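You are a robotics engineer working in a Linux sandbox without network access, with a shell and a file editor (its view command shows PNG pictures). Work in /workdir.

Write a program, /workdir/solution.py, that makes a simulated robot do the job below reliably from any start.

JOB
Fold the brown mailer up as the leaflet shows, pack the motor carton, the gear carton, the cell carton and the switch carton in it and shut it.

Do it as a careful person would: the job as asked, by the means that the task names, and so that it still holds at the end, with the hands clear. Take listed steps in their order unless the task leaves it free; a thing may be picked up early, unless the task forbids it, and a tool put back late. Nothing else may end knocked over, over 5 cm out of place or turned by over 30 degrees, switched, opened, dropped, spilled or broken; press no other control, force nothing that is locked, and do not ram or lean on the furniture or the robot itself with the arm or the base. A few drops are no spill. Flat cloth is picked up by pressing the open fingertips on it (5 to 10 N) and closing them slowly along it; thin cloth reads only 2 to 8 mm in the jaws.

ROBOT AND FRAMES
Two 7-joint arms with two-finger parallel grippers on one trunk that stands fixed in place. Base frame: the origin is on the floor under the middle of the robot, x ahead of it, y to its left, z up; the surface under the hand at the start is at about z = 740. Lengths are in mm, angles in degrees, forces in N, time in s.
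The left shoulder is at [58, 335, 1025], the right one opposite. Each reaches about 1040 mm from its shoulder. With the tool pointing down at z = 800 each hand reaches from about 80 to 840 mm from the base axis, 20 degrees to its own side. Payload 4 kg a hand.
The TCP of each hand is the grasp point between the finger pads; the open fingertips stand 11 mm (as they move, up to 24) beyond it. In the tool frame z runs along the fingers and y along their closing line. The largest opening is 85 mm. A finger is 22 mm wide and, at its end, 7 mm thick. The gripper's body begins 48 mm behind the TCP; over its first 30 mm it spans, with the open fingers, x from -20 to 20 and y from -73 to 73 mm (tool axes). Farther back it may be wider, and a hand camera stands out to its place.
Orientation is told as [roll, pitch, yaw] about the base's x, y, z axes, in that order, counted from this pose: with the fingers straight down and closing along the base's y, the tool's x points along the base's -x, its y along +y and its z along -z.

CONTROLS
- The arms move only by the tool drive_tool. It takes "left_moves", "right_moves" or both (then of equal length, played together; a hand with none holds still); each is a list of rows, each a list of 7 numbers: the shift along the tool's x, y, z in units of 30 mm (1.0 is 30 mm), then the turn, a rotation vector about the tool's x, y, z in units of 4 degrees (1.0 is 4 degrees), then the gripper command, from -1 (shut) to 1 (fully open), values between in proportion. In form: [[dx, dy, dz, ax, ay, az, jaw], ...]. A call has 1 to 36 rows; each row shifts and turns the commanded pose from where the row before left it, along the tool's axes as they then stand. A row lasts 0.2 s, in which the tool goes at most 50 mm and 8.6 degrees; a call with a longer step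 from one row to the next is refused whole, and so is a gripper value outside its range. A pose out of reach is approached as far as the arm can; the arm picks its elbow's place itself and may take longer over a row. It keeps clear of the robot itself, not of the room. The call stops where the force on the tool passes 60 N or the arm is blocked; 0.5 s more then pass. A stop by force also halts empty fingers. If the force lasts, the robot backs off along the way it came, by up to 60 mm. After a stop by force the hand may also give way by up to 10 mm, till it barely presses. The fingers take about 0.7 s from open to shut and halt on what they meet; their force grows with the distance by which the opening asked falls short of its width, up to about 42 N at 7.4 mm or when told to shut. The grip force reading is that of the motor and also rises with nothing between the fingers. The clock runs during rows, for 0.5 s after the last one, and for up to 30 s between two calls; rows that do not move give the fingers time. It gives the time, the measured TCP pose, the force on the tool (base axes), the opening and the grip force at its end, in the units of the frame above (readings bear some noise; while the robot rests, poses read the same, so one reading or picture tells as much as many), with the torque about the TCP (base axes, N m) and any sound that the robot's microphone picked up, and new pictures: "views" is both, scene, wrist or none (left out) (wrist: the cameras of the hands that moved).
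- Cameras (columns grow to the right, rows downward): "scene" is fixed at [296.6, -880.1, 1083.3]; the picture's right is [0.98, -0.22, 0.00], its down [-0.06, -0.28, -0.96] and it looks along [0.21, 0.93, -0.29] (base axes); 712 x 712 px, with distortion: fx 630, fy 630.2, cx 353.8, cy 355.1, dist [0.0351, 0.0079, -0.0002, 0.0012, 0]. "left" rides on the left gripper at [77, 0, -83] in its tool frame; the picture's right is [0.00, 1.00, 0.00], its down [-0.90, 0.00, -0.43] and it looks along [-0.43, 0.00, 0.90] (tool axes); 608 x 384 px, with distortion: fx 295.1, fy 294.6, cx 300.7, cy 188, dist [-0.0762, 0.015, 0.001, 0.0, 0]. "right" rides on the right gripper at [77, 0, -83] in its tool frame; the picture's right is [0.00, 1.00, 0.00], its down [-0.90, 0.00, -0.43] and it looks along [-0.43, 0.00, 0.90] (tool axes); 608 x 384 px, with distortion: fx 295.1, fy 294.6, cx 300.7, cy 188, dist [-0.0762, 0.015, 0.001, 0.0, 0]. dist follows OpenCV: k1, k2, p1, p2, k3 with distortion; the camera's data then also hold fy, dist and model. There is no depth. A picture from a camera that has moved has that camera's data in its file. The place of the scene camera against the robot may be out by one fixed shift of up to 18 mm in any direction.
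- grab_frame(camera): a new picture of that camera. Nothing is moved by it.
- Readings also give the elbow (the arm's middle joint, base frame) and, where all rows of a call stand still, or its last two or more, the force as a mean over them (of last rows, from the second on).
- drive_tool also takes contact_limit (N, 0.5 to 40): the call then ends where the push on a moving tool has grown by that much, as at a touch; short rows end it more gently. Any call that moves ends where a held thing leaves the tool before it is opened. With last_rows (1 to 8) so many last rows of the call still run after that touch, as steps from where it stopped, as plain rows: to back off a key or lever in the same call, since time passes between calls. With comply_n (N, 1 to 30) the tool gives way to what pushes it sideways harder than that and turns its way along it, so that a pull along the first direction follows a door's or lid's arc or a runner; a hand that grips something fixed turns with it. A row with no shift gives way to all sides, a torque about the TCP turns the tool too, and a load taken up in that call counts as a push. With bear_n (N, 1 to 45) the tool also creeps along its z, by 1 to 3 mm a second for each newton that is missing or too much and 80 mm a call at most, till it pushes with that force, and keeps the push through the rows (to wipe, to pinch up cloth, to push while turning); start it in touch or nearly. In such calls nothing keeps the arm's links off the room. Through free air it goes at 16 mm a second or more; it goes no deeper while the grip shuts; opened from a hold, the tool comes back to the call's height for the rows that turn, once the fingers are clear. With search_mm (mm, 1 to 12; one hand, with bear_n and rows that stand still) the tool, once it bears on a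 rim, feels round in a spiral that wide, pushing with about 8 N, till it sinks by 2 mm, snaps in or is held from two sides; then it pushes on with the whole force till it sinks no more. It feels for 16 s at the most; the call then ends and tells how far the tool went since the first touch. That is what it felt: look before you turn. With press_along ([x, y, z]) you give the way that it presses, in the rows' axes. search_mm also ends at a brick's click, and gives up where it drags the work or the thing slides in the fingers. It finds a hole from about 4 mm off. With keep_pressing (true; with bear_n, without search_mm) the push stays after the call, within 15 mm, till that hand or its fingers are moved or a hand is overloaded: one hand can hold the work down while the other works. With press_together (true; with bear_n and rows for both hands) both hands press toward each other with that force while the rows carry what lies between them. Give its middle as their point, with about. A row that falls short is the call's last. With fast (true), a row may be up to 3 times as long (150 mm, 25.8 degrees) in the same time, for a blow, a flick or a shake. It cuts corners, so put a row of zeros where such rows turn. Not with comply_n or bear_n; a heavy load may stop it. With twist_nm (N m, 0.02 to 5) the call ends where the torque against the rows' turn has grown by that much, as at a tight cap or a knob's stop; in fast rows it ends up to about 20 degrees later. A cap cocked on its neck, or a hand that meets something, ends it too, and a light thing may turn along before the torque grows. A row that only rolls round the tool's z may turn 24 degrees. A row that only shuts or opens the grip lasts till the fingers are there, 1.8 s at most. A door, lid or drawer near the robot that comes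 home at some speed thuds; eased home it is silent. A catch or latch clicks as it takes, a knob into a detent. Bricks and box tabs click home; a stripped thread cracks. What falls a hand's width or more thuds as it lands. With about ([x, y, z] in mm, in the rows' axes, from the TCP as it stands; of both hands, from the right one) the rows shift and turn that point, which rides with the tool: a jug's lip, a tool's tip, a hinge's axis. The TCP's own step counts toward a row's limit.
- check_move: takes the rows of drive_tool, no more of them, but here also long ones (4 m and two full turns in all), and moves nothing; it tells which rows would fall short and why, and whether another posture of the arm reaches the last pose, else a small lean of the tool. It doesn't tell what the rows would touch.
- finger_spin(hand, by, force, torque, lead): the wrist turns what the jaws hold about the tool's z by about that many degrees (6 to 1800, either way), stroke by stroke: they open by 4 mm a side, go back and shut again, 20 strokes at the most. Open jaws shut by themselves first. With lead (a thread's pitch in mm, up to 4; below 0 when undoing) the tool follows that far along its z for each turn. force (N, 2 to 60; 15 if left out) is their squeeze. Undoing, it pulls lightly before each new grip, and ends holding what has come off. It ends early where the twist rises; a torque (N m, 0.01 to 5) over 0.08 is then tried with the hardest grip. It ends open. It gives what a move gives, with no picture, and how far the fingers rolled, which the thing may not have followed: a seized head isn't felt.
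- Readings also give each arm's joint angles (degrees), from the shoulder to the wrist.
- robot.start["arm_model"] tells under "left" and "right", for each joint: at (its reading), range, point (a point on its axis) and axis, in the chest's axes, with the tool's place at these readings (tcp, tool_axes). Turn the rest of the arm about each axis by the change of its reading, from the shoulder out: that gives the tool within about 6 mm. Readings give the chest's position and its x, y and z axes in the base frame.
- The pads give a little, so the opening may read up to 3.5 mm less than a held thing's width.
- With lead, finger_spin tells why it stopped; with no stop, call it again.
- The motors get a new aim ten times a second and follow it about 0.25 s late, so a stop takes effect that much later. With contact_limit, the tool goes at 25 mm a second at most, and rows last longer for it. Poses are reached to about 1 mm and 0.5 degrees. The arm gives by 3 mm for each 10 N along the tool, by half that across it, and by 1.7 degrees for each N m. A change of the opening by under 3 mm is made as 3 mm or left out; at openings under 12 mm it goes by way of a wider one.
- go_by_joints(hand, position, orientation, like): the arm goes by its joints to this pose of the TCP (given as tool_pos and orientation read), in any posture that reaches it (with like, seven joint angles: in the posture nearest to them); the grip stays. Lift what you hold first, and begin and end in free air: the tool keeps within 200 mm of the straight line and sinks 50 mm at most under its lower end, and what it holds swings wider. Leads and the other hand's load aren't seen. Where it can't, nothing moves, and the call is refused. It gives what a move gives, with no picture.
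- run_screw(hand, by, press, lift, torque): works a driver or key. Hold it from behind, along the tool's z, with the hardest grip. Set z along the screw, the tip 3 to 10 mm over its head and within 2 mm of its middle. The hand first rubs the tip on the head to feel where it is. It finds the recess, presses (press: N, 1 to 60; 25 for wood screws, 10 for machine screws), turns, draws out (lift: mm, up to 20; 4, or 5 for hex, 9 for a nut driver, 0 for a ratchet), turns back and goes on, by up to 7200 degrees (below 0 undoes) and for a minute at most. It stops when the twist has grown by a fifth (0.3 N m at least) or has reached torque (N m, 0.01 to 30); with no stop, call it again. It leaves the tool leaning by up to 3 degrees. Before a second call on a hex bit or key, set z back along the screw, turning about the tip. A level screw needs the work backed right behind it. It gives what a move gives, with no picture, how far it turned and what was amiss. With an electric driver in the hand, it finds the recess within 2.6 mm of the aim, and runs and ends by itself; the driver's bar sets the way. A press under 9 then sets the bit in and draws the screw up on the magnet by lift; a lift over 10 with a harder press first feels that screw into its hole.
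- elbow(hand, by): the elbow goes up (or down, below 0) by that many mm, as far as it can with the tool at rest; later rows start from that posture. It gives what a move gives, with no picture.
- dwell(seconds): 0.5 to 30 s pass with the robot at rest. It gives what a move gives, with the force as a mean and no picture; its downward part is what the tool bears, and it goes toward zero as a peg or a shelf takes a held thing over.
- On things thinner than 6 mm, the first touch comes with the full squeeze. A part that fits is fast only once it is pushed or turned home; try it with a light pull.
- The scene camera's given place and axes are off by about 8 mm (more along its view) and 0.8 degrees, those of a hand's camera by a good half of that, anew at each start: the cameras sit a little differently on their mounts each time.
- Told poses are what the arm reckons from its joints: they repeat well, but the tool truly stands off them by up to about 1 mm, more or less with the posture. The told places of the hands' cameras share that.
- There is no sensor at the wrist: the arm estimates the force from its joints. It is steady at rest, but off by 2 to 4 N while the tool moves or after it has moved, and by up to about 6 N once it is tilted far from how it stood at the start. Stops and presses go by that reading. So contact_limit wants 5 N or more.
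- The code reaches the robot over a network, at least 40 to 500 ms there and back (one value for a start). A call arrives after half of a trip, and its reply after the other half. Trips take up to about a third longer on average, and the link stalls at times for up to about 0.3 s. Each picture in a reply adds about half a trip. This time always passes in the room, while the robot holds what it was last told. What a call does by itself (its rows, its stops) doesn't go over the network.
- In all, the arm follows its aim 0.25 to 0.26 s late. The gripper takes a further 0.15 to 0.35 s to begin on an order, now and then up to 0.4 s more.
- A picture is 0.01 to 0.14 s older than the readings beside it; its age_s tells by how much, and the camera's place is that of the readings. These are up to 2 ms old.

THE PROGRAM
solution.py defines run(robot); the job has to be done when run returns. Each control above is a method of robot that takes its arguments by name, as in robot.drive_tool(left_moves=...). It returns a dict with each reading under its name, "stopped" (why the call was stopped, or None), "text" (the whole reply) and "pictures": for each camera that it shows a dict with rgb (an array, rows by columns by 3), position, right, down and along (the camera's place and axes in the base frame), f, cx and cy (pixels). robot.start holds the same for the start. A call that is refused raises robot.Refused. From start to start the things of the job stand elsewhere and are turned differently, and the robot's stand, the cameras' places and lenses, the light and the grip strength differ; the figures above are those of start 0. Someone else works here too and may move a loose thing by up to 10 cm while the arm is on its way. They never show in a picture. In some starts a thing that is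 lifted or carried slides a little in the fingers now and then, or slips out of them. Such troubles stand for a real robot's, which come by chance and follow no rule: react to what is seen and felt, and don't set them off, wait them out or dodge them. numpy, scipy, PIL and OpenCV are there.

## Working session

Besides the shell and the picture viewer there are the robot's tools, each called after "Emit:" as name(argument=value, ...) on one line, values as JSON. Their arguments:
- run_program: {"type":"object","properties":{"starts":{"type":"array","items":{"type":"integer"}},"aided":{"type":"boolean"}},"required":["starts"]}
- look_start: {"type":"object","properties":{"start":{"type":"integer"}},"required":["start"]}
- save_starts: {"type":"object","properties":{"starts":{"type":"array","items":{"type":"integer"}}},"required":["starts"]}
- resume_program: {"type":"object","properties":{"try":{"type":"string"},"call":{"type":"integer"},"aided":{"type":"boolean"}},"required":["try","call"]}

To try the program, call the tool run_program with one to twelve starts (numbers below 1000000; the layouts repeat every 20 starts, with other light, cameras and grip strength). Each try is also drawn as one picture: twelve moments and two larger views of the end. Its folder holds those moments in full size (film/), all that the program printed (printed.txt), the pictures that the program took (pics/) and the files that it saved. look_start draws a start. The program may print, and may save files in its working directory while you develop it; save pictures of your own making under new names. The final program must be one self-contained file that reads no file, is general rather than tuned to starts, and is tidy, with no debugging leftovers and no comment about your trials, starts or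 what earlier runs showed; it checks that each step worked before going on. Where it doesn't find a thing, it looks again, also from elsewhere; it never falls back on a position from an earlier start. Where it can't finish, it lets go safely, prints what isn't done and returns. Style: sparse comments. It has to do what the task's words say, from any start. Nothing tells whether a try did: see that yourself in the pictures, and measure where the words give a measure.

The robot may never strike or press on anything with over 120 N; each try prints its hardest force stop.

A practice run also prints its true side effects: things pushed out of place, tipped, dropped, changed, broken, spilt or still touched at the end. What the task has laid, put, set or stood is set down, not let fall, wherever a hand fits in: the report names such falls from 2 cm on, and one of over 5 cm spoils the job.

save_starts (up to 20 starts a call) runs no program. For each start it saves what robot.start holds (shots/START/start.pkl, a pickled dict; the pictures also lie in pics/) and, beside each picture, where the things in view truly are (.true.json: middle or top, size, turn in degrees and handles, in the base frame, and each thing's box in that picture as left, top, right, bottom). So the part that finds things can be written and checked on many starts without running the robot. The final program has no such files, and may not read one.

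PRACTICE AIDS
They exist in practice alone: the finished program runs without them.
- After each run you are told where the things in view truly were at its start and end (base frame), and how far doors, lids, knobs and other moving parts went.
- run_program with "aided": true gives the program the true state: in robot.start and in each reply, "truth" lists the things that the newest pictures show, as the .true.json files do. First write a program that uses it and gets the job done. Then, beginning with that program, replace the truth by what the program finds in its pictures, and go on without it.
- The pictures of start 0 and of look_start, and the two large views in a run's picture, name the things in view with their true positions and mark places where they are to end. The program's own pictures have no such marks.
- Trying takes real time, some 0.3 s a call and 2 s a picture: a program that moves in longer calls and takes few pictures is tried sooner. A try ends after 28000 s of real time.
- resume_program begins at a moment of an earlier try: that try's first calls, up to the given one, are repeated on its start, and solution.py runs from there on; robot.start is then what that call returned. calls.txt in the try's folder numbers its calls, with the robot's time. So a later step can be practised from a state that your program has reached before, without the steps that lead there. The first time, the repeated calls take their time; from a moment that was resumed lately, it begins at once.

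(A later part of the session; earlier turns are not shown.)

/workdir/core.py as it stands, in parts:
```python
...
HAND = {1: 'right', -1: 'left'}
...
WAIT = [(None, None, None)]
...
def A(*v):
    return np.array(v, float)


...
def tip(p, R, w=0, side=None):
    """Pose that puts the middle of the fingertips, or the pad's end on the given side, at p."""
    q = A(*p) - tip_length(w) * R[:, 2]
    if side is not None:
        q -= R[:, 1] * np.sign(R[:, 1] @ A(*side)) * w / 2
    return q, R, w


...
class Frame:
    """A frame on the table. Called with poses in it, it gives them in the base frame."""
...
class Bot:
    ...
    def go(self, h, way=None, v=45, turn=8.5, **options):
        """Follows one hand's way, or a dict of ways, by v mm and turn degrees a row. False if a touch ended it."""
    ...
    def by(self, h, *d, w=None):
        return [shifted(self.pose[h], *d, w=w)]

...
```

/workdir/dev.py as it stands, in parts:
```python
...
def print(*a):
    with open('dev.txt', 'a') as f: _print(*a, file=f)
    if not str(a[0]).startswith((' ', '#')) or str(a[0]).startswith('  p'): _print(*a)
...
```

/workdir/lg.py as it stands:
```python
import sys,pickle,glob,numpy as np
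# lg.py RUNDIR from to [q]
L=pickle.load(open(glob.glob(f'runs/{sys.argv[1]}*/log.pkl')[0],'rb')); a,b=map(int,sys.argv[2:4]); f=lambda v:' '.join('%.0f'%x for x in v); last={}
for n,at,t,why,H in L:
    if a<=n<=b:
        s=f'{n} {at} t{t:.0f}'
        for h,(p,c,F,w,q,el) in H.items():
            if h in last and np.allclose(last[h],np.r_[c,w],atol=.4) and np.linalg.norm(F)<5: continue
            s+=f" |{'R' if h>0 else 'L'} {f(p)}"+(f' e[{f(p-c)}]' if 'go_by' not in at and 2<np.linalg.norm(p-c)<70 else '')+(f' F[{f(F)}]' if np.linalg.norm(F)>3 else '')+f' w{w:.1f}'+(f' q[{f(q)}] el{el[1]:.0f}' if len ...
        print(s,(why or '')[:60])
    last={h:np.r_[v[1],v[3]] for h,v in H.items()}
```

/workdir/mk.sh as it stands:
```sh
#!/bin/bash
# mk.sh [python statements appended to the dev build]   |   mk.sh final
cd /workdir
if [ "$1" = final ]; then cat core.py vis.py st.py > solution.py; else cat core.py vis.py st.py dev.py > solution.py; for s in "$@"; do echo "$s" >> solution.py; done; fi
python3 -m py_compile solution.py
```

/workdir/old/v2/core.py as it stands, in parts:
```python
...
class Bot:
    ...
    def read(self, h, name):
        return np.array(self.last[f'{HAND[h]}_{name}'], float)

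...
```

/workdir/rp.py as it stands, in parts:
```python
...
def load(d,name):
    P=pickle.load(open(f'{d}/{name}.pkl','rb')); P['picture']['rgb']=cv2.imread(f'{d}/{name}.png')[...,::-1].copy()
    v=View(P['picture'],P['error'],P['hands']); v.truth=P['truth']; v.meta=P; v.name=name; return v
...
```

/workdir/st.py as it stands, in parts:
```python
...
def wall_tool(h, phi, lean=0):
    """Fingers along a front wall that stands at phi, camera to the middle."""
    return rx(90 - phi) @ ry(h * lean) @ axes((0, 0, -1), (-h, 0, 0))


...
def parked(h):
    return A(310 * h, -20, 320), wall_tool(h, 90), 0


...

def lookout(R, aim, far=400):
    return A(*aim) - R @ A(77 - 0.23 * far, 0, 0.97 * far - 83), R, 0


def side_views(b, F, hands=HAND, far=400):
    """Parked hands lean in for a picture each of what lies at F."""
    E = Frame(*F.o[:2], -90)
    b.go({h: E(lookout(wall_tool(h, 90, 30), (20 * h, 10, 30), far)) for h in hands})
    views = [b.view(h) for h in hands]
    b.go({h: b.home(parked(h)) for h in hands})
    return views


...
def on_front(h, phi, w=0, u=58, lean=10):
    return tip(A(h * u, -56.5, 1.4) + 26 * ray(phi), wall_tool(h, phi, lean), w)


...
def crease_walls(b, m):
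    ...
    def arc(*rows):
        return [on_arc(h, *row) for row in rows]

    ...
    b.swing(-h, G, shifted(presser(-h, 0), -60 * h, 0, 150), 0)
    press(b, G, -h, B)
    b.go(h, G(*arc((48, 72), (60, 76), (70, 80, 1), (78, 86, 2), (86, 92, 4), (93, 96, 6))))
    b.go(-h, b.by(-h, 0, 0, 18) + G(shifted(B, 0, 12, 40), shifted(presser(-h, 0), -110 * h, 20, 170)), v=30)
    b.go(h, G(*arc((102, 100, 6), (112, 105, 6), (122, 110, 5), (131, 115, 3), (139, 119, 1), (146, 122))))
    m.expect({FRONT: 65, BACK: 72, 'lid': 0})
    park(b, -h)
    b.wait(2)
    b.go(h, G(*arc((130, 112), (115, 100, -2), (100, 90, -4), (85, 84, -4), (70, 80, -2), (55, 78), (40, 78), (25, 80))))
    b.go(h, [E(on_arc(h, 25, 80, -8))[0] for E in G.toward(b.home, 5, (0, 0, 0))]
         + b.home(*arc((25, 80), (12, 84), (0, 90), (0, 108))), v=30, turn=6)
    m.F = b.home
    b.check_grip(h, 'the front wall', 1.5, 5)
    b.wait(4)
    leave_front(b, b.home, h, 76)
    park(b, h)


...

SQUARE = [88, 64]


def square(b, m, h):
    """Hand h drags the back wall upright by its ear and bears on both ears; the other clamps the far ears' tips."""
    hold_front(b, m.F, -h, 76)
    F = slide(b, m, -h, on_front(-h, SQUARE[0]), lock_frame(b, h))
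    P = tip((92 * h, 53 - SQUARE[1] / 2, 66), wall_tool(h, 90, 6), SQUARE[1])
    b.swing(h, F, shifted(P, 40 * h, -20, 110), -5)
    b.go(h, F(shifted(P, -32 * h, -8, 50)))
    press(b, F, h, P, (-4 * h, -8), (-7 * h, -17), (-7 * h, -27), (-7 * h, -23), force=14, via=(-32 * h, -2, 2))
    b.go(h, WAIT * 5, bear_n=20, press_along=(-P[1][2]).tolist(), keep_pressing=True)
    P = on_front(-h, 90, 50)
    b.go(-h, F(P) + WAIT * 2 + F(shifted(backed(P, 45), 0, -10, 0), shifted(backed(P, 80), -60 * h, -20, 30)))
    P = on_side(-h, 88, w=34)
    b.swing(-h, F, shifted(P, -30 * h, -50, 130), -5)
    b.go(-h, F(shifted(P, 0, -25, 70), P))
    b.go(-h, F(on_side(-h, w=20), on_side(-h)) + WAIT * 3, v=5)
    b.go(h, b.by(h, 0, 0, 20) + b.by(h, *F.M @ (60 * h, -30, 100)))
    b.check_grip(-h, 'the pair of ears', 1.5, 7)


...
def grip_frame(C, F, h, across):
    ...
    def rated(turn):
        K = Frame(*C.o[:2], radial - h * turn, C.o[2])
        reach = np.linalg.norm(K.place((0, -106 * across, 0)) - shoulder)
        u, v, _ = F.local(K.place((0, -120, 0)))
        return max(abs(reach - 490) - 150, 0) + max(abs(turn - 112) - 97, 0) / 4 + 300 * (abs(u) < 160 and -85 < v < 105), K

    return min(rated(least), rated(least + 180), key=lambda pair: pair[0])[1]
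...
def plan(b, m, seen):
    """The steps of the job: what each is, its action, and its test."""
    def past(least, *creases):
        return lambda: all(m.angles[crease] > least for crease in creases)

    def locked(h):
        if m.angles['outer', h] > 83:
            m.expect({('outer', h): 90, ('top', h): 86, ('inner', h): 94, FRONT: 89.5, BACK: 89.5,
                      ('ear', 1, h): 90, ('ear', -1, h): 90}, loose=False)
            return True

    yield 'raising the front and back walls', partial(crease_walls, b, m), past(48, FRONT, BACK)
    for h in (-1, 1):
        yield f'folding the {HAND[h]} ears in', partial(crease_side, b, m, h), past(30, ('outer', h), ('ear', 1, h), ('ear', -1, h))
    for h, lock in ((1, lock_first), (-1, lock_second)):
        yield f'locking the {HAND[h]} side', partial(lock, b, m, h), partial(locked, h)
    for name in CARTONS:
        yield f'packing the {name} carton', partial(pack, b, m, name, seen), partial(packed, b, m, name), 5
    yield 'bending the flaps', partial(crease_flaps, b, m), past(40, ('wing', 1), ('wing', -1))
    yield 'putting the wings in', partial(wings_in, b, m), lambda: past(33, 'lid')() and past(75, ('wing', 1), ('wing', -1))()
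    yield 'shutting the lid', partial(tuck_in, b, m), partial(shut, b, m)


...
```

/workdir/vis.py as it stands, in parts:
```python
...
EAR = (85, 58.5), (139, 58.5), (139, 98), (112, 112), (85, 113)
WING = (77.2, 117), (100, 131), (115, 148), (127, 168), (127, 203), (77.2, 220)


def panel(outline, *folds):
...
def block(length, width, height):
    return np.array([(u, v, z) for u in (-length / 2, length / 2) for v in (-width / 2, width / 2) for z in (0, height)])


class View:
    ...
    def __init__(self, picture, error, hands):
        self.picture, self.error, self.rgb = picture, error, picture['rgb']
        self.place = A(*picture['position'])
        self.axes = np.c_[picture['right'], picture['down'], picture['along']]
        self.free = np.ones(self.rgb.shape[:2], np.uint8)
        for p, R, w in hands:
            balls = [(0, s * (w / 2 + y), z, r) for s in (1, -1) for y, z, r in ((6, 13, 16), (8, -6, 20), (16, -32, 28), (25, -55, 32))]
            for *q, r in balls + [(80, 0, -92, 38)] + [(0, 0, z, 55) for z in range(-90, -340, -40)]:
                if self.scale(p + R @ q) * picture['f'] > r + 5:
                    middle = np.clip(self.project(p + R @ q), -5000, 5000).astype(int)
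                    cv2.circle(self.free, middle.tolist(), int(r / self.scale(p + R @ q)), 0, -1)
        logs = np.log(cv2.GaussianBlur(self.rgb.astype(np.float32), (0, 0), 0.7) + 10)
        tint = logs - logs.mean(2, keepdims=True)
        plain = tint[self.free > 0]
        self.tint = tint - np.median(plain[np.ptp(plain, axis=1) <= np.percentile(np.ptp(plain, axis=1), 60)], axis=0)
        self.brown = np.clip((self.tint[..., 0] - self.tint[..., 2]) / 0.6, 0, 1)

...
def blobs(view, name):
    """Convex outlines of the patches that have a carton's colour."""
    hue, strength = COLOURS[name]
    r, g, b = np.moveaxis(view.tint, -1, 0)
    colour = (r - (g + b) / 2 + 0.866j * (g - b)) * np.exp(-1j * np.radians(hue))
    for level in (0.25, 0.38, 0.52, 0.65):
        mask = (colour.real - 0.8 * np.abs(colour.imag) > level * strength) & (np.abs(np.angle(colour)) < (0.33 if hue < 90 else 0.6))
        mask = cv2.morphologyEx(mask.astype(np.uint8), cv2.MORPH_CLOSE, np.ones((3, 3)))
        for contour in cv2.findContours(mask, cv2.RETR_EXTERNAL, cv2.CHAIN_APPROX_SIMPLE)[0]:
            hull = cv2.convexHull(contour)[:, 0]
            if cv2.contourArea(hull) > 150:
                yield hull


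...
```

```bash
cd /workdir; cat mont.py rp.py; python3 lg.py 046_start53 68 90 | cut -c1-200; python3 - <<'E'
import cv2,numpy as np,pickle
r='runs/046_start53/'
ims=[cv2.imread(r+f'v{n:03d}.png') for n in (11,12,13,14)]
cv2.imwrite('w/m.png',np.vstack([np.hstack(ims[:2]),np.hstack(ims[2:])]))
for n in range(11,19):
    d=pickle.load(open(r+f'v{n:03d}.pkl','rb'))
    print(n,{k:round(v['now']) for k,v in d['truth'].items() if 'now' in v})
E
```

```text
import sys,glob,os
from PIL import Image,ImageDraw
# usage: mont.py run cols [crop l,t,r,b|-] [scale] names...
run=sorted(glob.glob(f'runs/{sys.argv[1]}*'))[-1]; cols=int(sys.argv[2]); crop=sys.argv[3]; sc=float(sys.argv[4]); ims=[]
for n in sys.argv[5:]:
    for f in sorted(glob.glob(f'{run}/{n}.png')):
        im=Image.open(f).convert('RGB')
        if crop!='-' and im.size[1]!=384: im=im.crop(tuple(map(int,crop.split(','))))
        s=sc if im.size[1]!=384 or crop=='-' else 1
        im=im.resize((int(im.size[0]*s),int(im.size[1]*s)),Image.LANCZOS); ImageDraw.Draw(im).text((3,3),os.path.basename(f)[:-4],fill=(255,255,0)); ims.append(im)
w=max(i.size[0] for i in ims);h=max(i.size[1] for i in ims)
W=Image.new('RGB',(w*min(cols,len(ims)),h*((len(ims)+cols-1)//cols)))
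for k,i in enumerate(ims): W.paste(i,((k%cols)*w,(k//cols)*h))
W.save('w/m.png'); print(run,len(ims),W.size)
import sys,pickle,glob,os,time
exec(''.join(open('/workdir/'+f).read() for f in('core.py','vis.py','st.py')))
np.set_printoptions(precision=1,suppress=True,linewidth=200)
exec(open('/workdir/dev.py').read().split('def where')[0]); print=_print
def load(d,name):
    P=pickle.load(open(f'{d}/{name}.pkl','rb')); P['picture']['rgb']=cv2.imread(f'{d}/{name}.png')[...,::-1].copy()
    v=View(P['picture'],P['error'],P['hands']); v.truth=P['truth']; v.meta=P; v.name=name; return v
def replay(d,s):
    S=pickle.load(open(f'{d}/{s}.pkl','rb')); V=[load(d,n) for n in S['views']]
    if S['before'] is None:
        E={v.meta['h']:np.zeros(6) for v in V}
        for v in V: v.error=E[v.meta['h']]
        m=Mailer(Frame(490,0,-90)); m.search(V,260,180); return m,V,m.fit(V,True),S
    o,yaw,ang,loose=S['before']; m=Mailer(Frame(*o[:2],yaw)); m.angles.update(ang); m.loose=loose
    ag=[]; f=m.fit; m.fit=lambda *a:(ag.append(f(*a)),ag[-1])[1]; m.see(V); return m,V,ag[-1],S
def line(m,V,ag):
    t={k:x for v in V for k,x in v.truth.items()}; M=t.get('brown mailer'); out=''
    if M: out='err %s %.1f'%(m.F.o[:2]-M['centre'][:2],(m.F.yaw-M['yaw']+180)%360-180)
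    return 'ag %.2f %s '%(ag,out)+' '.join('%s=%.0f'%(short(k),m.angles[k])+('/%.0f'%t[NAMES[k]]['now'] if NAMES[k] in t else '') for k in m.loose)
def draw(m,V):
    out=[]
    for v in V:
        im=v.rgb.copy(); im[v.free==0]//=2; W,q,n,c=v.edges(m.F,panels(m.angles),3); X=v.project(W@m.F.place(np.vstack(panels(m.angles)))); g=np.abs(((X-q)*n).sum(1))
        cv2.drawContours(im,cv2.findContours(v.cover(m.F,panels(m.angles)),cv2.RETR_LIST,cv2.CHAIN_APPROX_NONE)[0],-1,(0,0,255),1)
        for p,e in zip(q,g): cv2.circle(im,p.round().astype(int).tolist(),1,(0,255,0) if e<1.5 else (255,0,0),-1)
        out.append(im)
    if len(out)%2: out.append(out[0]*0)
    return np.vstack([np.hstack(out[i:i+2]) for i in range(0,len(out),2)])
if __name__=='__main__':
    ims=[]
    for a in sys.argv[1:]:
        r,s=a.split('/')
        for f in sorted(glob.glob(f'/workdir/runs/{r}*/s{s}.pkl')):
            if 'state' in f: continue
            d=os.path.dirname(f); m,V,ag,S=replay(d,os.path.basename(f)[:-4]); print(f[14:-4],S['stage'],line(m,V,ag))
            if len(ims)<3: ims.append(draw(m,V))
    cv2.imwrite('/workdir/w/m.png',np.vstack(ims)[...,::-1])
68 look:534 t183 |R 464 -306 1060 w0.0 |L 464 314 1060 w0.0 
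69 hold_front:586 t189 
70 hold_front:587 t190 |L 406 40 836 w59.6 
71 hold_front:588 t193 |L 418 28 792 e[1 -0 2] w2.8 
72 slide:594 t196 |L 432 26 793 e[1 1 3] F[-2 3 4] w2.8 
73 fold_ears:696 t208 |L 431 26 793 e[1 0 3] F[-1 3 4] w2.8 
74 fold_ears:697 t210 |R 567 -134 781 w0.0 
75 fold_ears:698 t213 |R 504 -74 782 w0.0 |L 430 25 794 e[0 -1 3] F[-1 2 5] w3.2 
76 fold_ears:699 t215 |R 402 -134 781 w0.0 
77 fold_ears:701 t218 |R 460 -76 782 w0.0 |L 430 26 794 e[0 0 3] F[-1 1 5] w2.8 
78 fold_ears:702 t220 |R 479 -206 886 w0.0 
79 crease_side:719 t222 |R 485 -244 888 w0.0 |L 419 30 831 w2.8 
80 crease_side:720 t223 |R 488 -214 775 e[4 -9 -1] F[4 -14 1] w0.0 |L 417 40 827 e[-2 10 -3] F[-3 12 -2] w3.2 
81 crease_side:721 t225 |R 485 -190 791 w0.0 |L 419 26 793 e[0 0 4] F[-1 5 6] w3.2 
82 crease_side:723 t232 |R 485 -100 824 F[-1 -5 3] w0.0 |L 419 26 793 e[0 0 4] F[-1 4 5] w3.2 
83 crease_side:724 t234 |R 484 -249 897 w0.0 |L 419 24 793 e[-0 -1 4] F[-1 1 5] w2.8 
84 leave_front:602 t237 |L 409 144 914 w30.0 
85 crease_side:726 t249 
86 crease_side:726 t252 |R 464 -307 1060 w0.0 
87 look:534 t254 |R 493 -156 1041 w0.0 |L 494 164 1043 w0.0 
90 look:534 t257 |R 464 -307 1060 w0.0 |L 464 314 1060 w0.0 
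11 {'left lid wing': 1, 'right lid wing': 0, 'left inner wall': 1, 'tuck flap': 0, 'left wall top': 1, 'lid': 0, 'left back ear': 70, 'left front ear': 76, 'left outer wall': 49, 'right back ear': 0}
12 {'left lid wing': 1, 'right lid wing': 0, 'left inner wall': 1, 'tuck flap': 0, 'left wall top': 1, 'lid': 0, 'left back ear': 70, 'left front ear': 76, 'left outer wall': 49, 'right back ear': 0}
13 {'right lid wing': 0, 'left lid wing': 1, 'tuck flap': 0, 'right inner wall': 1, 'left inner wall': 1, 'right wall top': 1, 'left wall top': 1, 'lid': 0, 'right back ear': 72, 'right front ear': 77}
14 {'right lid wing': 0, 'left lid wing': 1, 'tuck flap': 0, 'right inner wall': 1, 'left inner wall': 1, 'right wall top': 1, 'left wall top': 1, 'lid': 0, 'right back ear': 72, 'right front ear': 77}
15 {'right inner wall': -1, 'left lid wing': 0, 'right lid wing': -1, 'left inner wall': 1, 'tuck flap': 0, 'right wall top': 2, 'left wall top': 1, 'lid': -1, 'left back ear': 68, 'right back ear': 72}
16 {'right inner wall': -1, 'left lid wing': 0, 'right lid wing': -1, 'left inner wall': 1, 'tuck flap': 0, 'right wall top': 2, 'left wall top': 1, 'lid': -1, 'left back ear': 68, 'right back ear': 72}
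17 {'right lid wing': -1, 'left lid wing': 0, 'right inner wall': 1, 'tuck flap': 0, 'left inner wall': 1, 'right wall top': 2, 'left wall top': 1, 'lid': -1, 'right back ear': 73, 'left back ear': 67}
18 {'right lid wing': -1, 'left lid wing': 0, 'right inner wall': 1, 'tuck flap': 0, 'left inner wall': 1, 'right wall top': 2, 'left wall top': 1, 'lid': -1, 'right back ear': 73, 'left back ear': 67}
```

View /workdir/w/m.png

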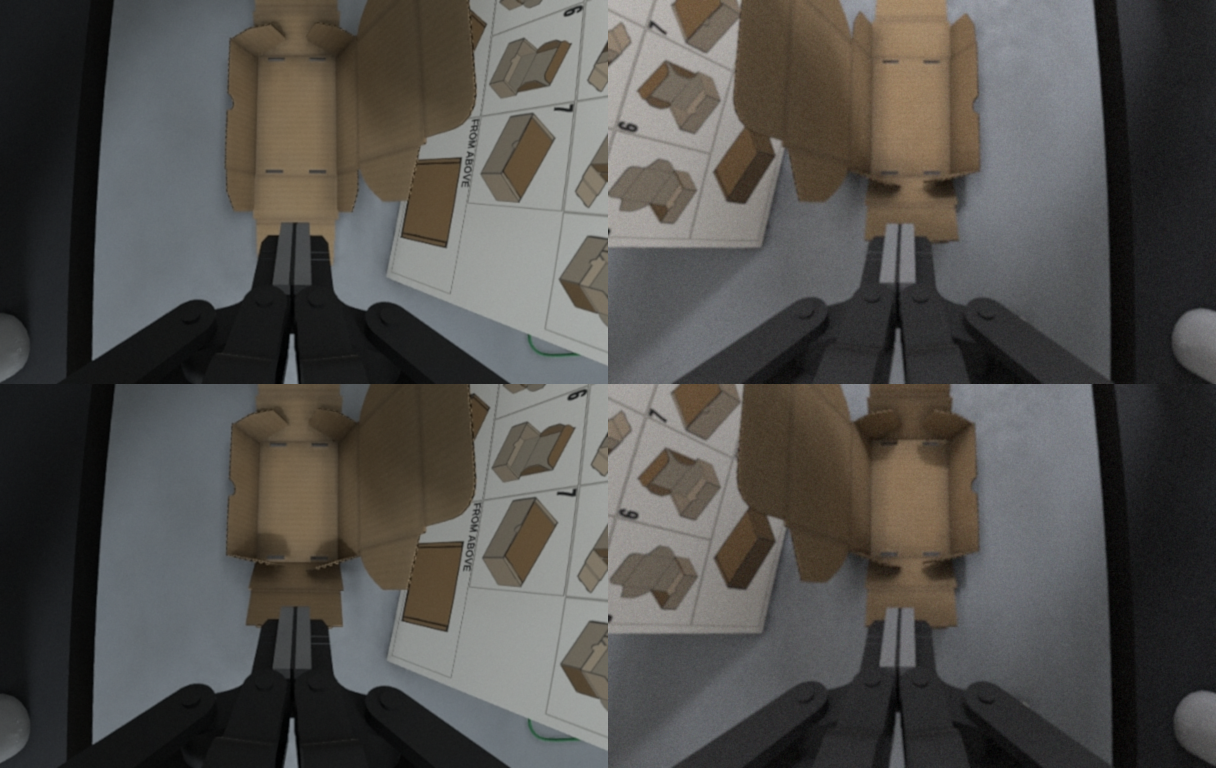

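```bash
cd /workdir; python3 rp.py 046_start53/013 046_start59/017
```

```text
046_start53/s013 crease_side1 ag 0.73 err [ 0.  -0.4] 0.2 fw=63 bw=71 l=-0/-0 lbe=80 lfe=83 low=29 rbe=85/72 rfe=87/77 row=24
046_start59/s017 crease_side1 ag 0.75 err [-1.  1.] -0.0 fw=62 bw=69 l=-0/-0 lbe=75/67 lfe=80 low=32 rbe=73/69 rfe=83 row=33
```

View /workdir/w/m.png

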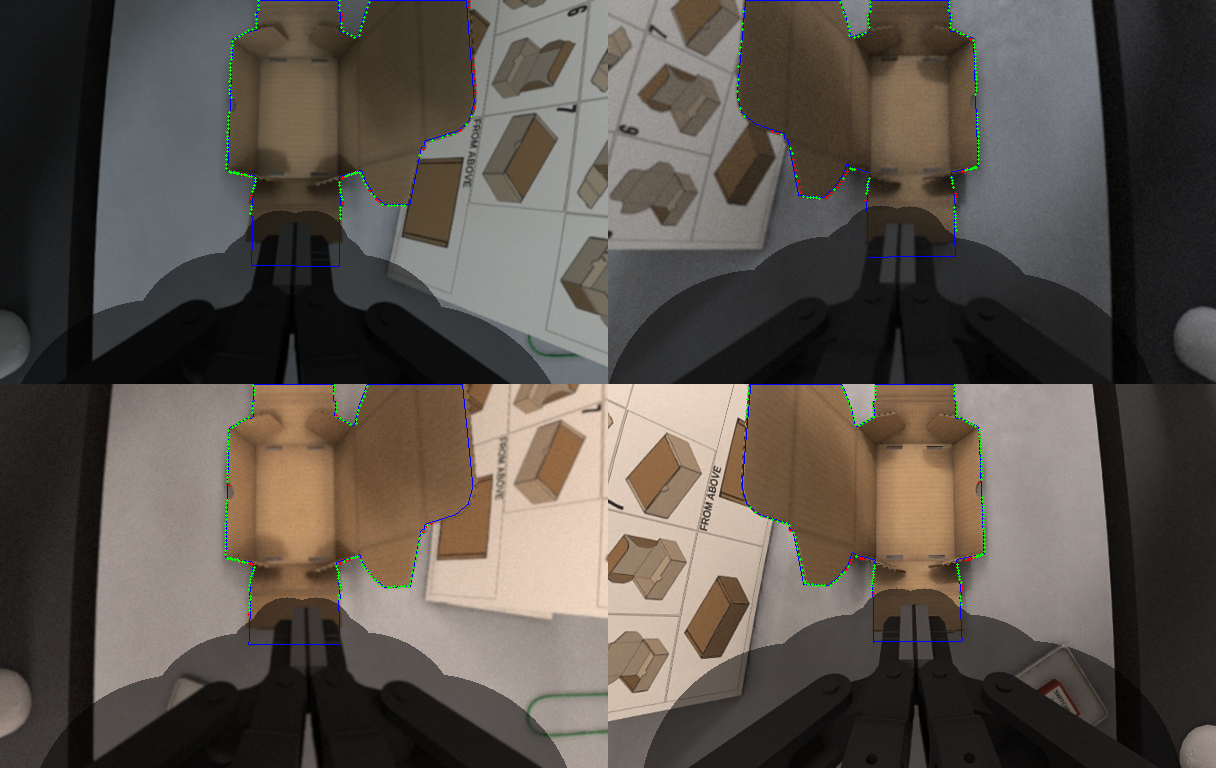

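```bash
cd /workdir; python3 lg.py 046_start55 148 168 | cut -c1-200; sed -n 150,160p runs/046_start55/calls.txt | cut -c1-160;  python3 - <<'E'
import cv2,numpy as np,pickle
r='runs/046_start55/'
ims=[cv2.imread(r+f'v{n:03d}.png') for n in (19,20,24,25)]
cv2.imwrite('w/m.png',cv2.resize(np.vstack([np.hstack(ims[:2]),np.hstack(ims[2:])]),None,fx=.75,fy=.75))
for n in range(19,27):
    d=pickle.load(open(r+f'v{n:03d}.pkl','rb'))
    print(n,d['call'],{k:(v['centre'],v['yaw']) for k,v in d['truth'].items() if 'motor' in k or 'tray' in k})
E
```

```text
148 look:534 t442 |R 464 -232 1060 w0.0 |L 464 388 1060 w0.0 
149 pack:861 t445 
150 pack:863 t446 |L 574 458 894 w62.8 
152 pack:863 t448 |L 561 451 814 w62.8 
154 pack:871 t449 |L 562 452 809 w62.8 
155 pack:872 t451 |L 561 452 774 w62.8 
156 carry:857 t453 |L 561 452 774 w36.0 
157 carry:857 t455 |L 501 388 816 e[29 31 1] w24.8 stopped in row 8 (left hand): the held thing left the tool; 
158 carry:857 t456 |R 464 -232 1060 w0.0 |L 471 357 815 w0.0 
159 loosen:1015 t459 |R 464 -232 1111 w20.0 |L 471 357 815 w0.0 
160 loosen:1015 t462 |L 455 352 862 w20.0 
161 rise:1018 t462 
162 rise:1018 t464 |L 456 353 1040 w20.0 
163 <lambda>:1021 t465 
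164 <lambda>:1021 t469 |R 464 -232 1060 w20.0 
165 look:534 t470 |R 496 -80 1043 w0.0 |L 496 239 1042 w0.0 
168 look:534 t472 |R 463 -232 1061 w0.0 |L 464 388 1060 w0.0 
150 446.3 s drive_tool
151 446.4 s grab_frame
152 447.7 s drive_tool
153 447.8 s grab_frame
154 448.8 s drive_tool
155 450.9 s drive_tool
156 453.1 s drive_tool
157 455.1 s drive_tool
158 456.3 s drive_tool
159 458.8 s drive_tool
160 461.5 s drive_tool
19 151 {'motor carton': ([561.0, 456.0, 755.0], 82.0), 'white kit tray': ([537.0, -255.0, 745.0], 32.0)}
20 153 {'motor carton': ([561.0, 456.0, 755.0], 82.0), 'white kit tray': ([517.0, 459.0, 745.0], 86.0)}
21 166 {'motor carton': ([520.0, 411.0, 760.0], 53.0)}
22 167 {'motor carton': ([520.0, 411.0, 760.0], 53.0)}
23 170 {'motor carton': ([520.0, 411.0, 760.0], 53.0), 'white kit tray': ([517.0, 459.0, 745.0], 86.0)}
24 171 {'motor carton': ([520.0, 411.0, 760.0], 53.0), 'white kit tray': ([517.0, 459.0, 745.0], 86.0)}
25 175 {'motor carton': ([520.0, 411.0, 760.0], 53.0), 'white kit tray': ([537.0, -255.0, 745.0], 32.0)}
26 177 {'motor carton': ([520.0, 411.0, 760.0], 53.0), 'white kit tray': ([537.0, -255.0, 745.0], 32.0)}
```

View /workdir/w/m.png

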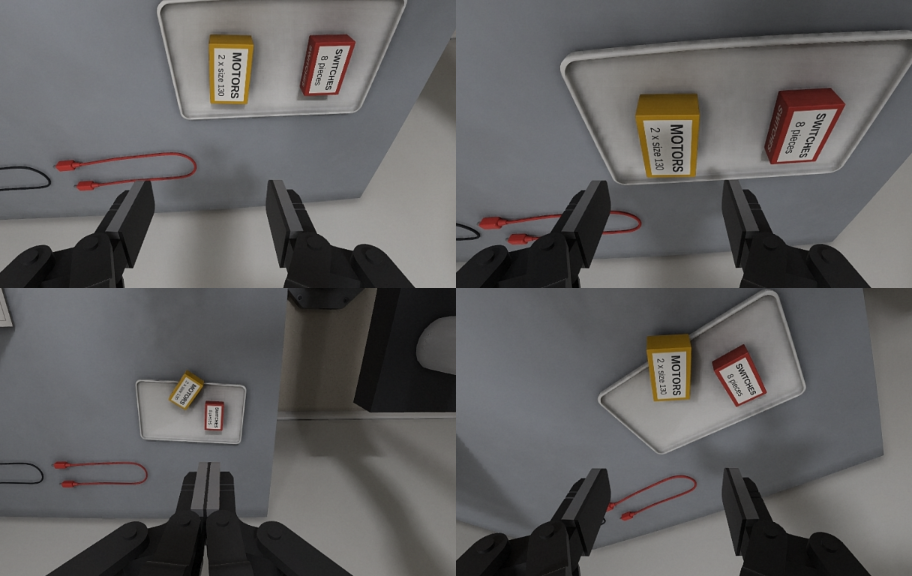

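```bash
cd /workdir; mkdir -p old/046; cp core.py vis.py st.py dev.py old/046/; python3 - <<'E'
import re
def sub(f, *pairs):
    s=open(f).read()
    for a,b in pairs:
        assert s.count(a)==1,(f,a,s.count(a))
        s=s.replace(a,b)
    open(f,'w').write(s)
sub('st.py',
("SQUARE = [88, 64]\n\n\n",""),
("on_front(-h, SQUARE[0])","on_front(-h, 87.4)"),
("tip((92 * h, 53 - SQUARE[1] / 2, 66), wall_tool(h, 90, 6), SQUARE[1])","tip((92 * h, 20, 66), wall_tool(h, 90, 6), 66)"),
("""def lookout(R, aim, far=400):
    return A(*aim) - R @ A(77 - 0.23 * far, 0, 0.97 * far - 83), R, 0
""","""def lookout(R, aim, far=400, w=0):
    return A(*aim) - R @ A(77 - 0.23 * far, 0, 0.97 * far - 83), R, w
"""),
('''    """Parked hands lean in for a picture each of what lies at F."""
    E = Frame(*F.o[:2], -90)
    b.go({h: E(lookout(wall_tool(h, 90, 30), (20 * h, 10, 30), far)) for h in hands})
''','''    """Parked hands lean in for a picture each of what lies at F, with their jaws open and out of the way."""
    E = Frame(*F.o[:2], -90)
    b.go({h: b.by(h, 0, 0, 0, w=85) + E(lookout(wall_tool(h, 90, 30), (20 * h, 10, 30), far, 85)) + WAIT
          for h in hands})
'''),
("    b.go({h: b.home(parked(h)) for h in hands})\n    return views","    b.go({h: b.by(h, 0, 0, 0, w=0) + b.home(parked(h)) for h in hands})\n    return views"),
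("""    b.go(h, G(*arc((130, 112), (115, 100, -2), (100, 90, -4), (85, 84, -4), (70, 80, -2), (55, 78), (40, 78), (25, 80))))
""","""    b.go(h, G(*arc((130, 112), (115, 100, -2), (100, 90, -4), (85, 84, -4), (70, 80, -2), (55, 78), (40, 78),
                   (25, 80))))
"""),
("""        return max(abs(reach - 490) - 150, 0) + max(abs(turn - 112) - 97, 0) / 4 + 300 * (abs(u) < 160 and -85 < v < 105), K
""","""        strain = max(abs(reach - 490) - 150, 0) + max(abs(turn - 112) - 97, 0) / 4
        return strain + 300 * (abs(u) < 160 and -85 < v < 105), K
"""),
("""        yield f'folding the {HAND[h]} ears in', partial(crease_side, b, m, h), past(30, ('outer', h), ('ear', 1, h), ('ear', -1, h))
""","""        creases = ('outer', h), ('ear', 1, h), ('ear', -1, h)
        yield f'folding the {HAND[h]} ears in', partial(crease_side, b, m, h), past(25, *creases)
"""),
("""    yield 'bending the flaps', partial(crease_flaps, b, m), past(40, ('wing', 1), ('wing', -1))
    yield 'putting the wings in', partial(wings_in, b, m), lambda: past(33, 'lid')() and past(75, ('wing', 1), ('wing', -1))()
""","""    wings = ('wing', 1), ('wing', -1)
    yield 'bending the flaps', partial(crease_flaps, b, m), past(40, *wings)
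    yield 'putting the wings in', partial(wings_in, b, m), lambda: m.angles['lid'] > 33 and past(75, *wings)()
"""),
)
sub('vis.py',
("""    return np.array([(u, v, z) for u in (-length / 2, length / 2) for v in (-width / 2, width / 2) for z in (0, height)])
""","""    return np.array([(u * length, v * width, z) for u in (-0.5, 0.5) for v in (-0.5, 0.5) for z in (0, height)])
"""),
("""            balls = [(0, s * (w / 2 + y), z, r) for s in (1, -1) for y, z, r in ((6, 13, 16), (8, -6, 20), (16, -32, 28), (25, -55, 32))]
""","""            balls = [(0, s * (w / 2 + y), z, r) for s in (1, -1) for y, z, r in FINGER]
"""),
("""(127, 203), (77.2, 220)
""","""(127, 203), (77.2, 220)
FINGER = (6, 13, 16), (8, -6, 20), (16, -32, 28), (25, -55, 32)  # balls that cover it: y, z, radius
"""),
("""    for level in (0.25, 0.38, 0.52, 0.65):
        mask = (colour.real - 0.8 * np.abs(colour.imag) > level * strength) & (np.abs(np.angle(colour)) < (0.33 if hue < 90 else 0.6))
""","""    in_hue = np.abs(np.angle(colour)) < (0.33 if hue < 90 else 0.6)
    for level in (0.25, 0.38, 0.52, 0.65):
        mask = in_hue & (colour.real - 0.8 * np.abs(colour.imag) > level * strength)
"""),
)
E
awk 'length>120{print FILENAME":"FNR": "length}' core.py vis.py st.py; cat mock.py | head -60; cat res.sh
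```

```text
import sys, pickle, numpy as np, importlib.util
from scipy.spatial.transform import Rotation as Rot
import chk
R0=np.diag([-1.,1,-1])
def where():
    f=sys._getframe(2)
    while f.f_code.co_name in('call','send','go','swing','press','park'): f=f.f_back
    return f'{f.f_code.co_name}:{f.f_lineno}'
class Mock:
    class Refused(Exception): pass
    def __init__(s, n=14):
        s.start=pickle.load(open(f'/workdir/shots/{n}/start.pkl','rb')); s.s=dict(s.start,stopped=None,text=''); s.t=0; s.q={h:s.s[h+'_joint angles'] for h in('left','right')}; s.n=0; s.log=[]; s.gaps=[]; s.worst=[]
        s.P={h:(np.array(s.s[h+'_tool_pos']),Rot.from_euler('xyz',s.s[h+'_orientation'],degrees=True).as_matrix()@R0,85) for h in s.q}
    def drive_tool(s, **k):
        s.n+=1; n=0; w={}; qs={}; s.at=where()
        for h in s.q:
            rows=k.get(h+'_moves')
            if not rows: continue
            p,R,g=s.P[h]; n=len(rows); worst=0; el=0; j6=j4=999; jump=0
            for r in rows:
                r=np.array(r); assert np.linalg.norm(r[:3])*30<=(150 if k.get('fast') else 50) and np.linalg.norm(r[3:6])*4<=(25.8 if k.get('fast') else 8.6),r
                p=p+R@r[:3]*30; R=R@Rot.from_rotvec(r[3:6]*4,degrees=True).as_matrix(); q,e=chk.track(h,p,R,s.q[h]); jump=float(max(jump,np.abs(q-s.q[h]).max())); s.q[h]=q; el=max(el,max(x[1] for x in chk.fk(h,q)[2][2:])); worst=float(max(worst,e)); j6=float(min(j6,q[5])); j4=float(min(j4,q[3])); g=(r[6]+1)*42.5
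                s.log.append((s.n,h,p,R,g)); w.setdefault(h,[]).append((p,R,g)); qs.setdefault(h,[]).append(q)
            s.P[h]=(p,R,g); s.s.update({h+'_tool_pos':p.round(1).tolist(),h+'_orientation':Rot.from_matrix(R@R0.T).as_euler('xyz',degrees=True).tolist(),h+'_joint angles':s.q[h].tolist(),h+'_grip_width':round(g,1)})
            s.worst.append((s.at,h,worst,j4,el,j6,jump))
            bad=bool(h=='left' and el>s.wall-65)
            if worst>1 or jump>30 or bad or j4<22: print(f'[{s.at} {h[0]}',*([f'ik{worst:.0f}',s.q[h].round().astype(int)]*(worst>1)+[f'j4={j4:.0f}']*(j4<22)+[f'jump{jump:.0f}']*(jump>30)+[f'wall{s.wall-el:.0f}']*bad),end='] ')
        d=999
        for i in range(n):
            Q=[w[h][i] if h in w else s.P[h] for h in s.q]
            if np.linalg.norm(Q[0][0]-Q[1][0])<330:
                X=[np.vstack(list(chk.grip(g).values()))[::7]@R.T+p for p,R,g in Q]; N=[np.concatenate([[k]*len(v) for k,v in chk.grip(g).items()])[::7] for p,R,g in Q]; D,I=chk.cKDTree(X[0]).query(X[1],distance_upper_bound=30); j=D.argmin()
                if D[j]<d: d=D[j]; who=f'row{i} L{N[0][I[j]]} R{N[1][j]}'
        G=min(chk.armgap(*[qs[h][i] if h in qs else s.q[h] for h in s.q]) for i in {*range(0,n,3),n-1}); s.gaps.append((s.at,G[0]))
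        if G[0]<125 and 'roll' not in s.at: print(f'[{s.at} arms {G[0]:.0f}]',end=' ')
        if d<12 and 'square' not in s.at: print(f'[{s.at} hands {d:.0f} {who}]',end=' ')
        s.t+=0.2*n+0.8; s.s['clock']=round(s.t,1); return dict(s.s)
    def go_by_joints(s, hand, position, orientation, like):
        h=hand; p=np.array(position); R=Rot.from_euler('xyz',orientation,degrees=True).as_matrix()@R0; s.q[h],e=chk.track(h,p,R,like); (e>1 or np.abs(s.q[h]-like).max()>25 or h=='left' and max(x[1] for x in chk.fk(h,s.q[h])[2][2:])>s.wall-65) and print('[swing',where(),h[0],np.round(like),round(e),end='] '); s.P[h]=(p,R,s.P[h][2]); s.t+=3
        s.s.update({h+'_tool_pos':position,h+'_orientation':orientation}); return dict(s.s)
    def elbow(s, hand, by): return dict(s.s)
    def dwell(s, seconds): s.t+=seconds; return dict(s.s)
    def grab_frame(s, camera): return dict(s.s)
if __name__=='__main__':
    src=''.join(open(f).read() for f in('core.py','vis.py','st.py'))
    for n in map(int,sys.argv[1:] or [14]):
        g={}; exec(compile(src,'solution.py','exec'),g); L=pickle.load(open('w/lay.pkl','rb'))[n]; Frame=g['Frame']; M=g['Mailer']
        g['Bot'].view=lambda b,h:None; g['Bot'].check_grip=lambda *a:None; M.see=lambda m,v:True; M.search=lambda *a:None
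        def fit(m,v,calibrate=False): m.F=Frame(*L['brown mailer']['centre'][:2],L['brown mailer']['yaw']); return 1
        M.fit=fit; g['find_carton']=lambda v,k,*a,**kw:g['Carton'](*L[k+' carton']['centre'][:2],L[k+' carton']['yaw'],744,g['CARTONS'][k],1); g['packed']=lambda *a:True
        r=Mock(n); r.wall=max(500,L['brown mailer']['centre'][1]+545,565+(min(L[k+' carton']['centre'][1] for k in('motor','switch'))+max(L[k+' carton']['centre'][1] for k in('gear','cell')))/2); print('start',n,end=' '); g['run'](r); print('time',round(r.t))
#!/bin/bash
# res.sh "RUNDIR:K RUNDIR:K ..." [statements] : build that resumes at step K of those runs; prints the call numbers
cd /workdir; L=$1; shift
S=$(python3 -c "
import pickle,sys
out=[]
for a in '$L'.split():
    d,k=a.split(':'); s=pickle.load(open('runs/%s/state%02d.pkl'%(d,int(k)),'rb'))
    if 'clock' not in s:
        r=[x for x in pickle.load(open('runs/%s/log.pkl'%d,'rb')) if x[0]==s['call']][0]; s['clock']=r[2]; s['hand']=r[4][1][0]
    s['hand']=[float(x) for x in s['hand']]; out.append(s); print(d,'call',s['call'],file=sys.stderr)
print('RESUMES =',out); print('for _s in RESUMES: _s[\"hand\"] = A(*_s[\"hand\"])')")
./mk.sh "$S" "$@"
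```

```bash
cd /workdir
timeout 500 python3 mock.py 0 13 | cut -c1-600; ./mk.sh
```

```text
start 0 The mailer is folded, packed and shut.
time 649
start 13 The mailer is folded, packed and shut.
time 650
```

Emit:
run_program(starts=[60,61,62,63,64,65,68,69,70,74,73,79], aided=true)

```text
start 60: the program ran to its end; ended at 905 s after 304 calls; force stops 0; side effects: none; picture: runs/047_start60/film.png
truly, at the start (base frame, mm): brown mailer middle [524.0, -4.0, 741.0], turned -126.0 degrees; motor carton middle [586.0, 357.0, 755.0], turned -89.0 degrees; brown mailer inside top [527.0, -6.0, 743.0], turned -126.0 degrees; gear carton middle [435.0, -350.0, 754.0], turned 82.0 degrees; cell carton middle [522.0, -362.0, 753.0], turned 78.0 degrees; switch carton middle [674.0, 365.0, 753.0], turned -85.0 degrees; brown mailer left front ear middle [520.0, 134.0, 741.0], turned to -0.0 degrees (shut 90.0, open 0.0); brown mailer left wall top middle [612.0, 117.0, 741.0], turned to 0.0 degrees (shut 90.0, open 0.0); brown mailer left outer wall middle [593.0, 91.0, 741.0], turned to -0.0 degrees (shut 90.0, open 0.0); brown mailer left inner wall middle [630.0, 143.0, 741.0], turned to 0.0 degrees (shut 90.0, open 0.0); brown mailer right back ear middle [528.0, -142.0, 741.0], turned to 0.0 degrees (shut 90.0, open 0.0); brown mailer front wall middle [455.0, 46.0, 741.0], turned to 0.0 degrees (shut 90.0, open 0.0); brown mailer right lid wing middle [604.0, -184.0, 741.0], turned to 0.0 degrees (shut 90.0, open 0.0); brown mailer right wall top middle [436.0, -126.0, 741.0], turned to 0.0 degrees (shut 90.0, open 0.0); brown mailer right inner wall middle [417.0, -151.0, 741.0], turned to 0.0 degrees (shut 90.0, open 0.0); brown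 mailer right outer wall middle [455.0, -99.0, 741.0], turned to -0.0 degrees (shut 90.0, open 0.0)
truly, at the end (base frame, mm): brown mailer middle [471.0, -1.0, 741.0], turned -88.0 degrees; white kit tray middle [479.0, -356.0, 745.0], turned 82.0 degrees; brown mailer right wall top middle [473.0, -86.0, 800.0], turned to 87.0 degrees (shut 90.0, open 0.0); brown mailer left wall top middle [468.0, 84.0, 800.0], turned to 87.9 degrees (shut 90.0, open 0.0); white kit tray middle [630.0, 361.0, 745.0], turned -85.0 degrees; brown mailer right outer wall middle [473.0, -90.0, 771.0], turned to 89.5 degrees (shut 90.0, open 0.0); brown mailer right lid wing middle [473.0, -79.0, 777.0], turned to 88.9 degrees (shut 90.0, open 0.0); brown mailer right inner wall middle [473.0, -83.0, 771.0], turned to 92.2 degrees (shut 90.0, open 0.0); brown mailer left outer wall middle [468.0, 87.0, 771.0], turned to 89.5 degrees (shut 90.0, open 0.0); brown mailer left lid wing middle [468.0, 76.0, 777.0], turned to 88.9 degrees (shut 90.0, open 0.0); brown mailer left inner wall middle [468.0, 80.0, 771.0], turned to 91.4 degrees (shut 90.0, open 0.0); brown mailer lid middle [471.0, -1.0, 799.0], turned to 89.9 degrees (shut 90.0, open 0.0); brown mailer tuck flap middle [417.0, -3.0, 772.0], turned to 89.7 degrees (shut 90.0, open 0.0); brown mailer front wall middle [414.0, -3.0, 770.0], turned to 89.2 degrees (shut 90.0, open 0.0); brown mailer back wall middle [526.0, 0.0, 771.0], turned to 91.1 degrees (shut 90.0, open 0.0); red lead middle [703.0, 500.0, 743.0]
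truly, parts that move: brown mailer left front ear turns from 90 (shut) to 0 (open) degrees: -0 at the start, -0 to 145.6 on the way, 89.5 at the end; brown mailer left wall top turns from 90 (shut) to 0 (open) degrees: 0 at the start, 0 to 98.5 on the way, 87.9 at the end; brown mailer left outer wall turns from 90 (shut) to 0 (open) degrees: -0 at the start, -2.9 to 93.2 on the way, 89.5 at the end; brown mailer left inner wall turns from 90 (shut) to 0 (open) degrees: 0 at the start, 0 to 100.7 on the way, 91.4 at the end; brown mailer right back ear turns from 90 (shut) to 0 (open) degrees: 0 at the start, 0 to 132.4 on the way, 89.5 at the end; brown mailer front wall turns from 90 (shut) to 0 (open) degrees: 0 at the start, -21.3 to 107.1 on the way, 89.2 at the end; brown mailer right lid wing turns from 90 (shut) to 0 (open) degrees: 0 at the start, -1.9 to 119.8 on the way, 88.9 at the end; brown mailer right wall top turns from 90 (shut) to 0 (open) degrees: 0 at the start, 0 to 99 on the way, 87 at the end
The mailer is folded, packed and shut.
end t 905.3 calls 304 clicks 4

start 61: the program ran to its end; ended at 1074 s after 350 calls; force stops 0; side effects: none; picture: runs/047_start61/film.png
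truly, at the start (base frame, mm): brown mailer middle [527.0, -27.0, 741.0], turned -115.0 degrees; motor carton middle [521.0, 388.0, 755.0], turned -96.0 degrees; brown mailer inside top [531.0, -28.0, 743.0], turned -115.0 degrees; gear carton middle [513.0, -403.0, 754.0], turned 161.0 degrees; cell carton middle [542.0, -320.0, 753.0], turned 156.0 degrees; switch carton middle [609.0, 385.0, 753.0], turned -92.0 degrees; brown mailer right back ear middle [557.0, -162.0, 741.0], turned to 0.0 degrees (shut 90.0, open 0.0); brown mailer right wall top middle [464.0, -162.0, 741.0], turned to 0.0 degrees (shut 90.0, open 0.0); brown mailer right outer wall middle [477.0, -133.0, 741.0], turned to -0.0 degrees (shut 90.0, open 0.0); brown mailer right inner wall middle [450.0, -191.0, 741.0], turned to 0.0 degrees (shut 90.0, open 0.0); brown mailer right lid wing middle [640.0, -188.0, 741.0], turned to 0.0 degrees (shut 90.0, open 0.0); brown mailer right front ear middle [404.0, -90.0, 741.0], turned to -0.0 degrees (shut 90.0, open 0.0); brown mailer back wall middle [605.0, -63.0, 741.0], turned to -0.0 degrees (shut 90.0, open 0.0); white kit tray middle [528.0, -361.0, 745.0], turned 161.0 degrees; brown mailer lid middle [681.0, -98.0, 741.0], turned to -0.0 degrees (shut 90.0, open 0.0); brown mailer front wall middle [450.0, 10.0, 741.0], turned to 0.0 degrees (shut 90.0, open 0.0)
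truly, at the end (base frame, mm): brown mailer middle [467.0, 35.0, 741.0], turned -90.0 degrees; cell carton middle [435.0, 36.0, 752.0], turned -90.0 degrees; white kit tray middle [528.0, -361.0, 745.0], turned 161.0 degrees; white kit tray middle [565.0, 387.0, 745.0], turned -92.0 degrees; brown mailer right wall top middle [467.0, -50.0, 800.0], turned to 88.6 degrees (shut 90.0, open 0.0); brown mailer right lid wing middle [463.0, -43.0, 806.0], turned to 88.2 degrees (shut 90.0, open 0.0); brown mailer left wall top middle [467.0, 120.0, 799.0], turned to 91.0 degrees (shut 90.0, open 0.0); brown mailer left lid wing middle [462.0, 113.0, 806.0], turned to 88.2 degrees (shut 90.0, open 0.0); brown mailer right outer wall middle [467.0, -53.0, 771.0], turned to 89.5 degrees (shut 90.0, open 0.0); brown mailer left outer wall middle [466.0, 124.0, 771.0], turned to 89.5 degrees (shut 90.0, open 0.0); brown mailer left inner wall middle [467.0, 116.0, 771.0], turned to 88.3 degrees (shut 90.0, open 0.0); brown mailer tuck flap middle [400.0, 35.0, 841.0], turned to 44.5 degrees (shut 90.0, open 0.0); brown mailer lid middle [473.0, 35.0, 824.0], turned to 61.9 degrees (shut 90.0, open 0.0); red lead middle [703.0, 500.0, 743.0]; brown mailer front wall middle [411.0, 35.0, 770.0], turned to 91.2 degrees (shut 90.0, open 0.0); brown mailer back wall middle [523.0, 35.0, 771.0], turned to 91.3 degrees (shut 90.0, open 0.0)
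truly, parts that move: brown mailer right back ear turns from 90 (shut) to 0 (open) degrees: 0 at the start, -1.6 to 131.9 on the way, 89.5 at the end; brown mailer right wall top turns from 90 (shut) to 0 (open) degrees: 0 at the start, 0 to 99 on the way, 88.6 at the end; brown mailer right outer wall turns from 90 (shut) to 0 (open) degrees: -0 at the start, -2.6 to 93.3 on the way, 89.5 at the end; brown mailer right inner wall turns from 90 (shut) to 0 (open) degrees: 0 at the start, 0 to 100.9 on the way, 90.7 at the end; brown mailer right lid wing turns from 90 (shut) to 0 (open) degrees: 0 at the start, -2.2 to 118.8 on the way, 88.2 at the end; brown mailer right front ear turns from 90 (shut) to 0 (open) degrees: -0 at the start, -0 to 144.8 on the way, 89.5 at the end; brown mailer back wall turns from 90 (shut) to 0 (open) degrees: -0 at the start, -0 to 138.9 on the way, 91.3 at the end; brown mailer lid turns from 90 (shut) to 0 (open) degrees: -0 at the start, -9.1 to 87 on the way, 61.9 at the end
Not done (it did not work): shutting the lid
end t 1073.4 calls 350 clicks 4

start 62: the program ran to its end; ended at 831 s after 305 calls; force stops 0; side effects: none; picture: runs/047_start62/film.png
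truly, at the start (base frame, mm): brown mailer middle [507.0, 44.0, 741.0], turned -103.0 degrees; motor carton middle [556.0, 366.0, 755.0], turned 19.0 degrees; brown mailer inside top [511.0, 43.0, 743.0], turned -103.0 degrees; gear carton middle [490.0, -301.0, 754.0], turned 19.0 degrees; cell carton middle [519.0, -384.0, 753.0], turned 15.0 degrees; switch carton middle [522.0, 447.0, 753.0], turned 23.0 degrees; brown mailer right back ear middle [564.0, -82.0, 741.0], turned to 0.0 degrees (shut 90.0, open 0.0); brown mailer right wall top middle [472.0, -102.0, 741.0], turned to 0.0 degrees (shut 90.0, open 0.0); brown mailer right inner wall middle [465.0, -133.0, 741.0], turned to 0.0 degrees (shut 90.0, open 0.0); brown mailer right outer wall middle [480.0, -71.0, 741.0], turned to -0.0 degrees (shut 90.0, open 0.0); brown mailer left inner wall middle [548.0, 221.0, 741.0], turned to 0.0 degrees (shut 90.0, open 0.0); brown mailer left wall top middle [541.0, 190.0, 741.0], turned to 0.0 degrees (shut 90.0, open 0.0); brown mailer left front ear middle [450.0, 170.0, 741.0], turned to -0.0 degrees (shut 90.0, open 0.0); brown mailer right lid wing middle [650.0, -91.0, 741.0], turned to 0.0 degrees (shut 90.0, open 0.0); brown mailer left outer wall middle [533.0, 158.0, 741.0], turned to -0.0 degrees (shut 90.0, open 0.0); brown mailer right front ear middle [400.0, -44.0, 741.0], turned to -0.0 degrees (shut 90.0, open 0.0)
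truly, at the end (base frame, mm): white kit tray middle [504.0, -342.0, 745.0], turned 19.0 degrees; white kit tray middle [539.0, 407.0, 745.0], turned 23.0 degrees; brown mailer right wall top middle [475.0, -57.0, 800.0], turned to 87.4 degrees (shut 90.0, open 0.0); brown mailer left wall top middle [470.0, 113.0, 800.0], turned to 86.6 degrees (shut 90.0, open 0.0); brown mailer right outer wall middle [475.0, -60.0, 771.0], turned to 89.5 degrees (shut 90.0, open 0.0); brown mailer right lid wing middle [475.0, -49.0, 777.0], turned to 88.9 degrees (shut 90.0, open 0.0); brown mailer left outer wall middle [470.0, 117.0, 771.0], turned to 89.5 degrees (shut 90.0, open 0.0); brown mailer right inner wall middle [475.0, -53.0, 771.0], turned to 91.9 degrees (shut 90.0, open 0.0); brown mailer left lid wing middle [470.0, 105.0, 777.0], turned to 88.9 degrees (shut 90.0, open 0.0); brown mailer left inner wall middle [470.0, 109.0, 771.0], turned to 92.6 degrees (shut 90.0, open 0.0); brown mailer lid middle [473.0, 28.0, 798.0], turned to 90.6 degrees (shut 90.0, open 0.0); brown mailer tuck flap middle [419.0, 26.0, 771.0], turned to 89.0 degrees (shut 90.0, open 0.0); brown mailer front wall middle [416.0, 26.0, 770.0], turned to 89.3 degrees (shut 90.0, open 0.0); brown mailer back wall middle [529.0, 30.0, 771.0], turned to 91.1 degrees (shut 90.0, open 0.0)
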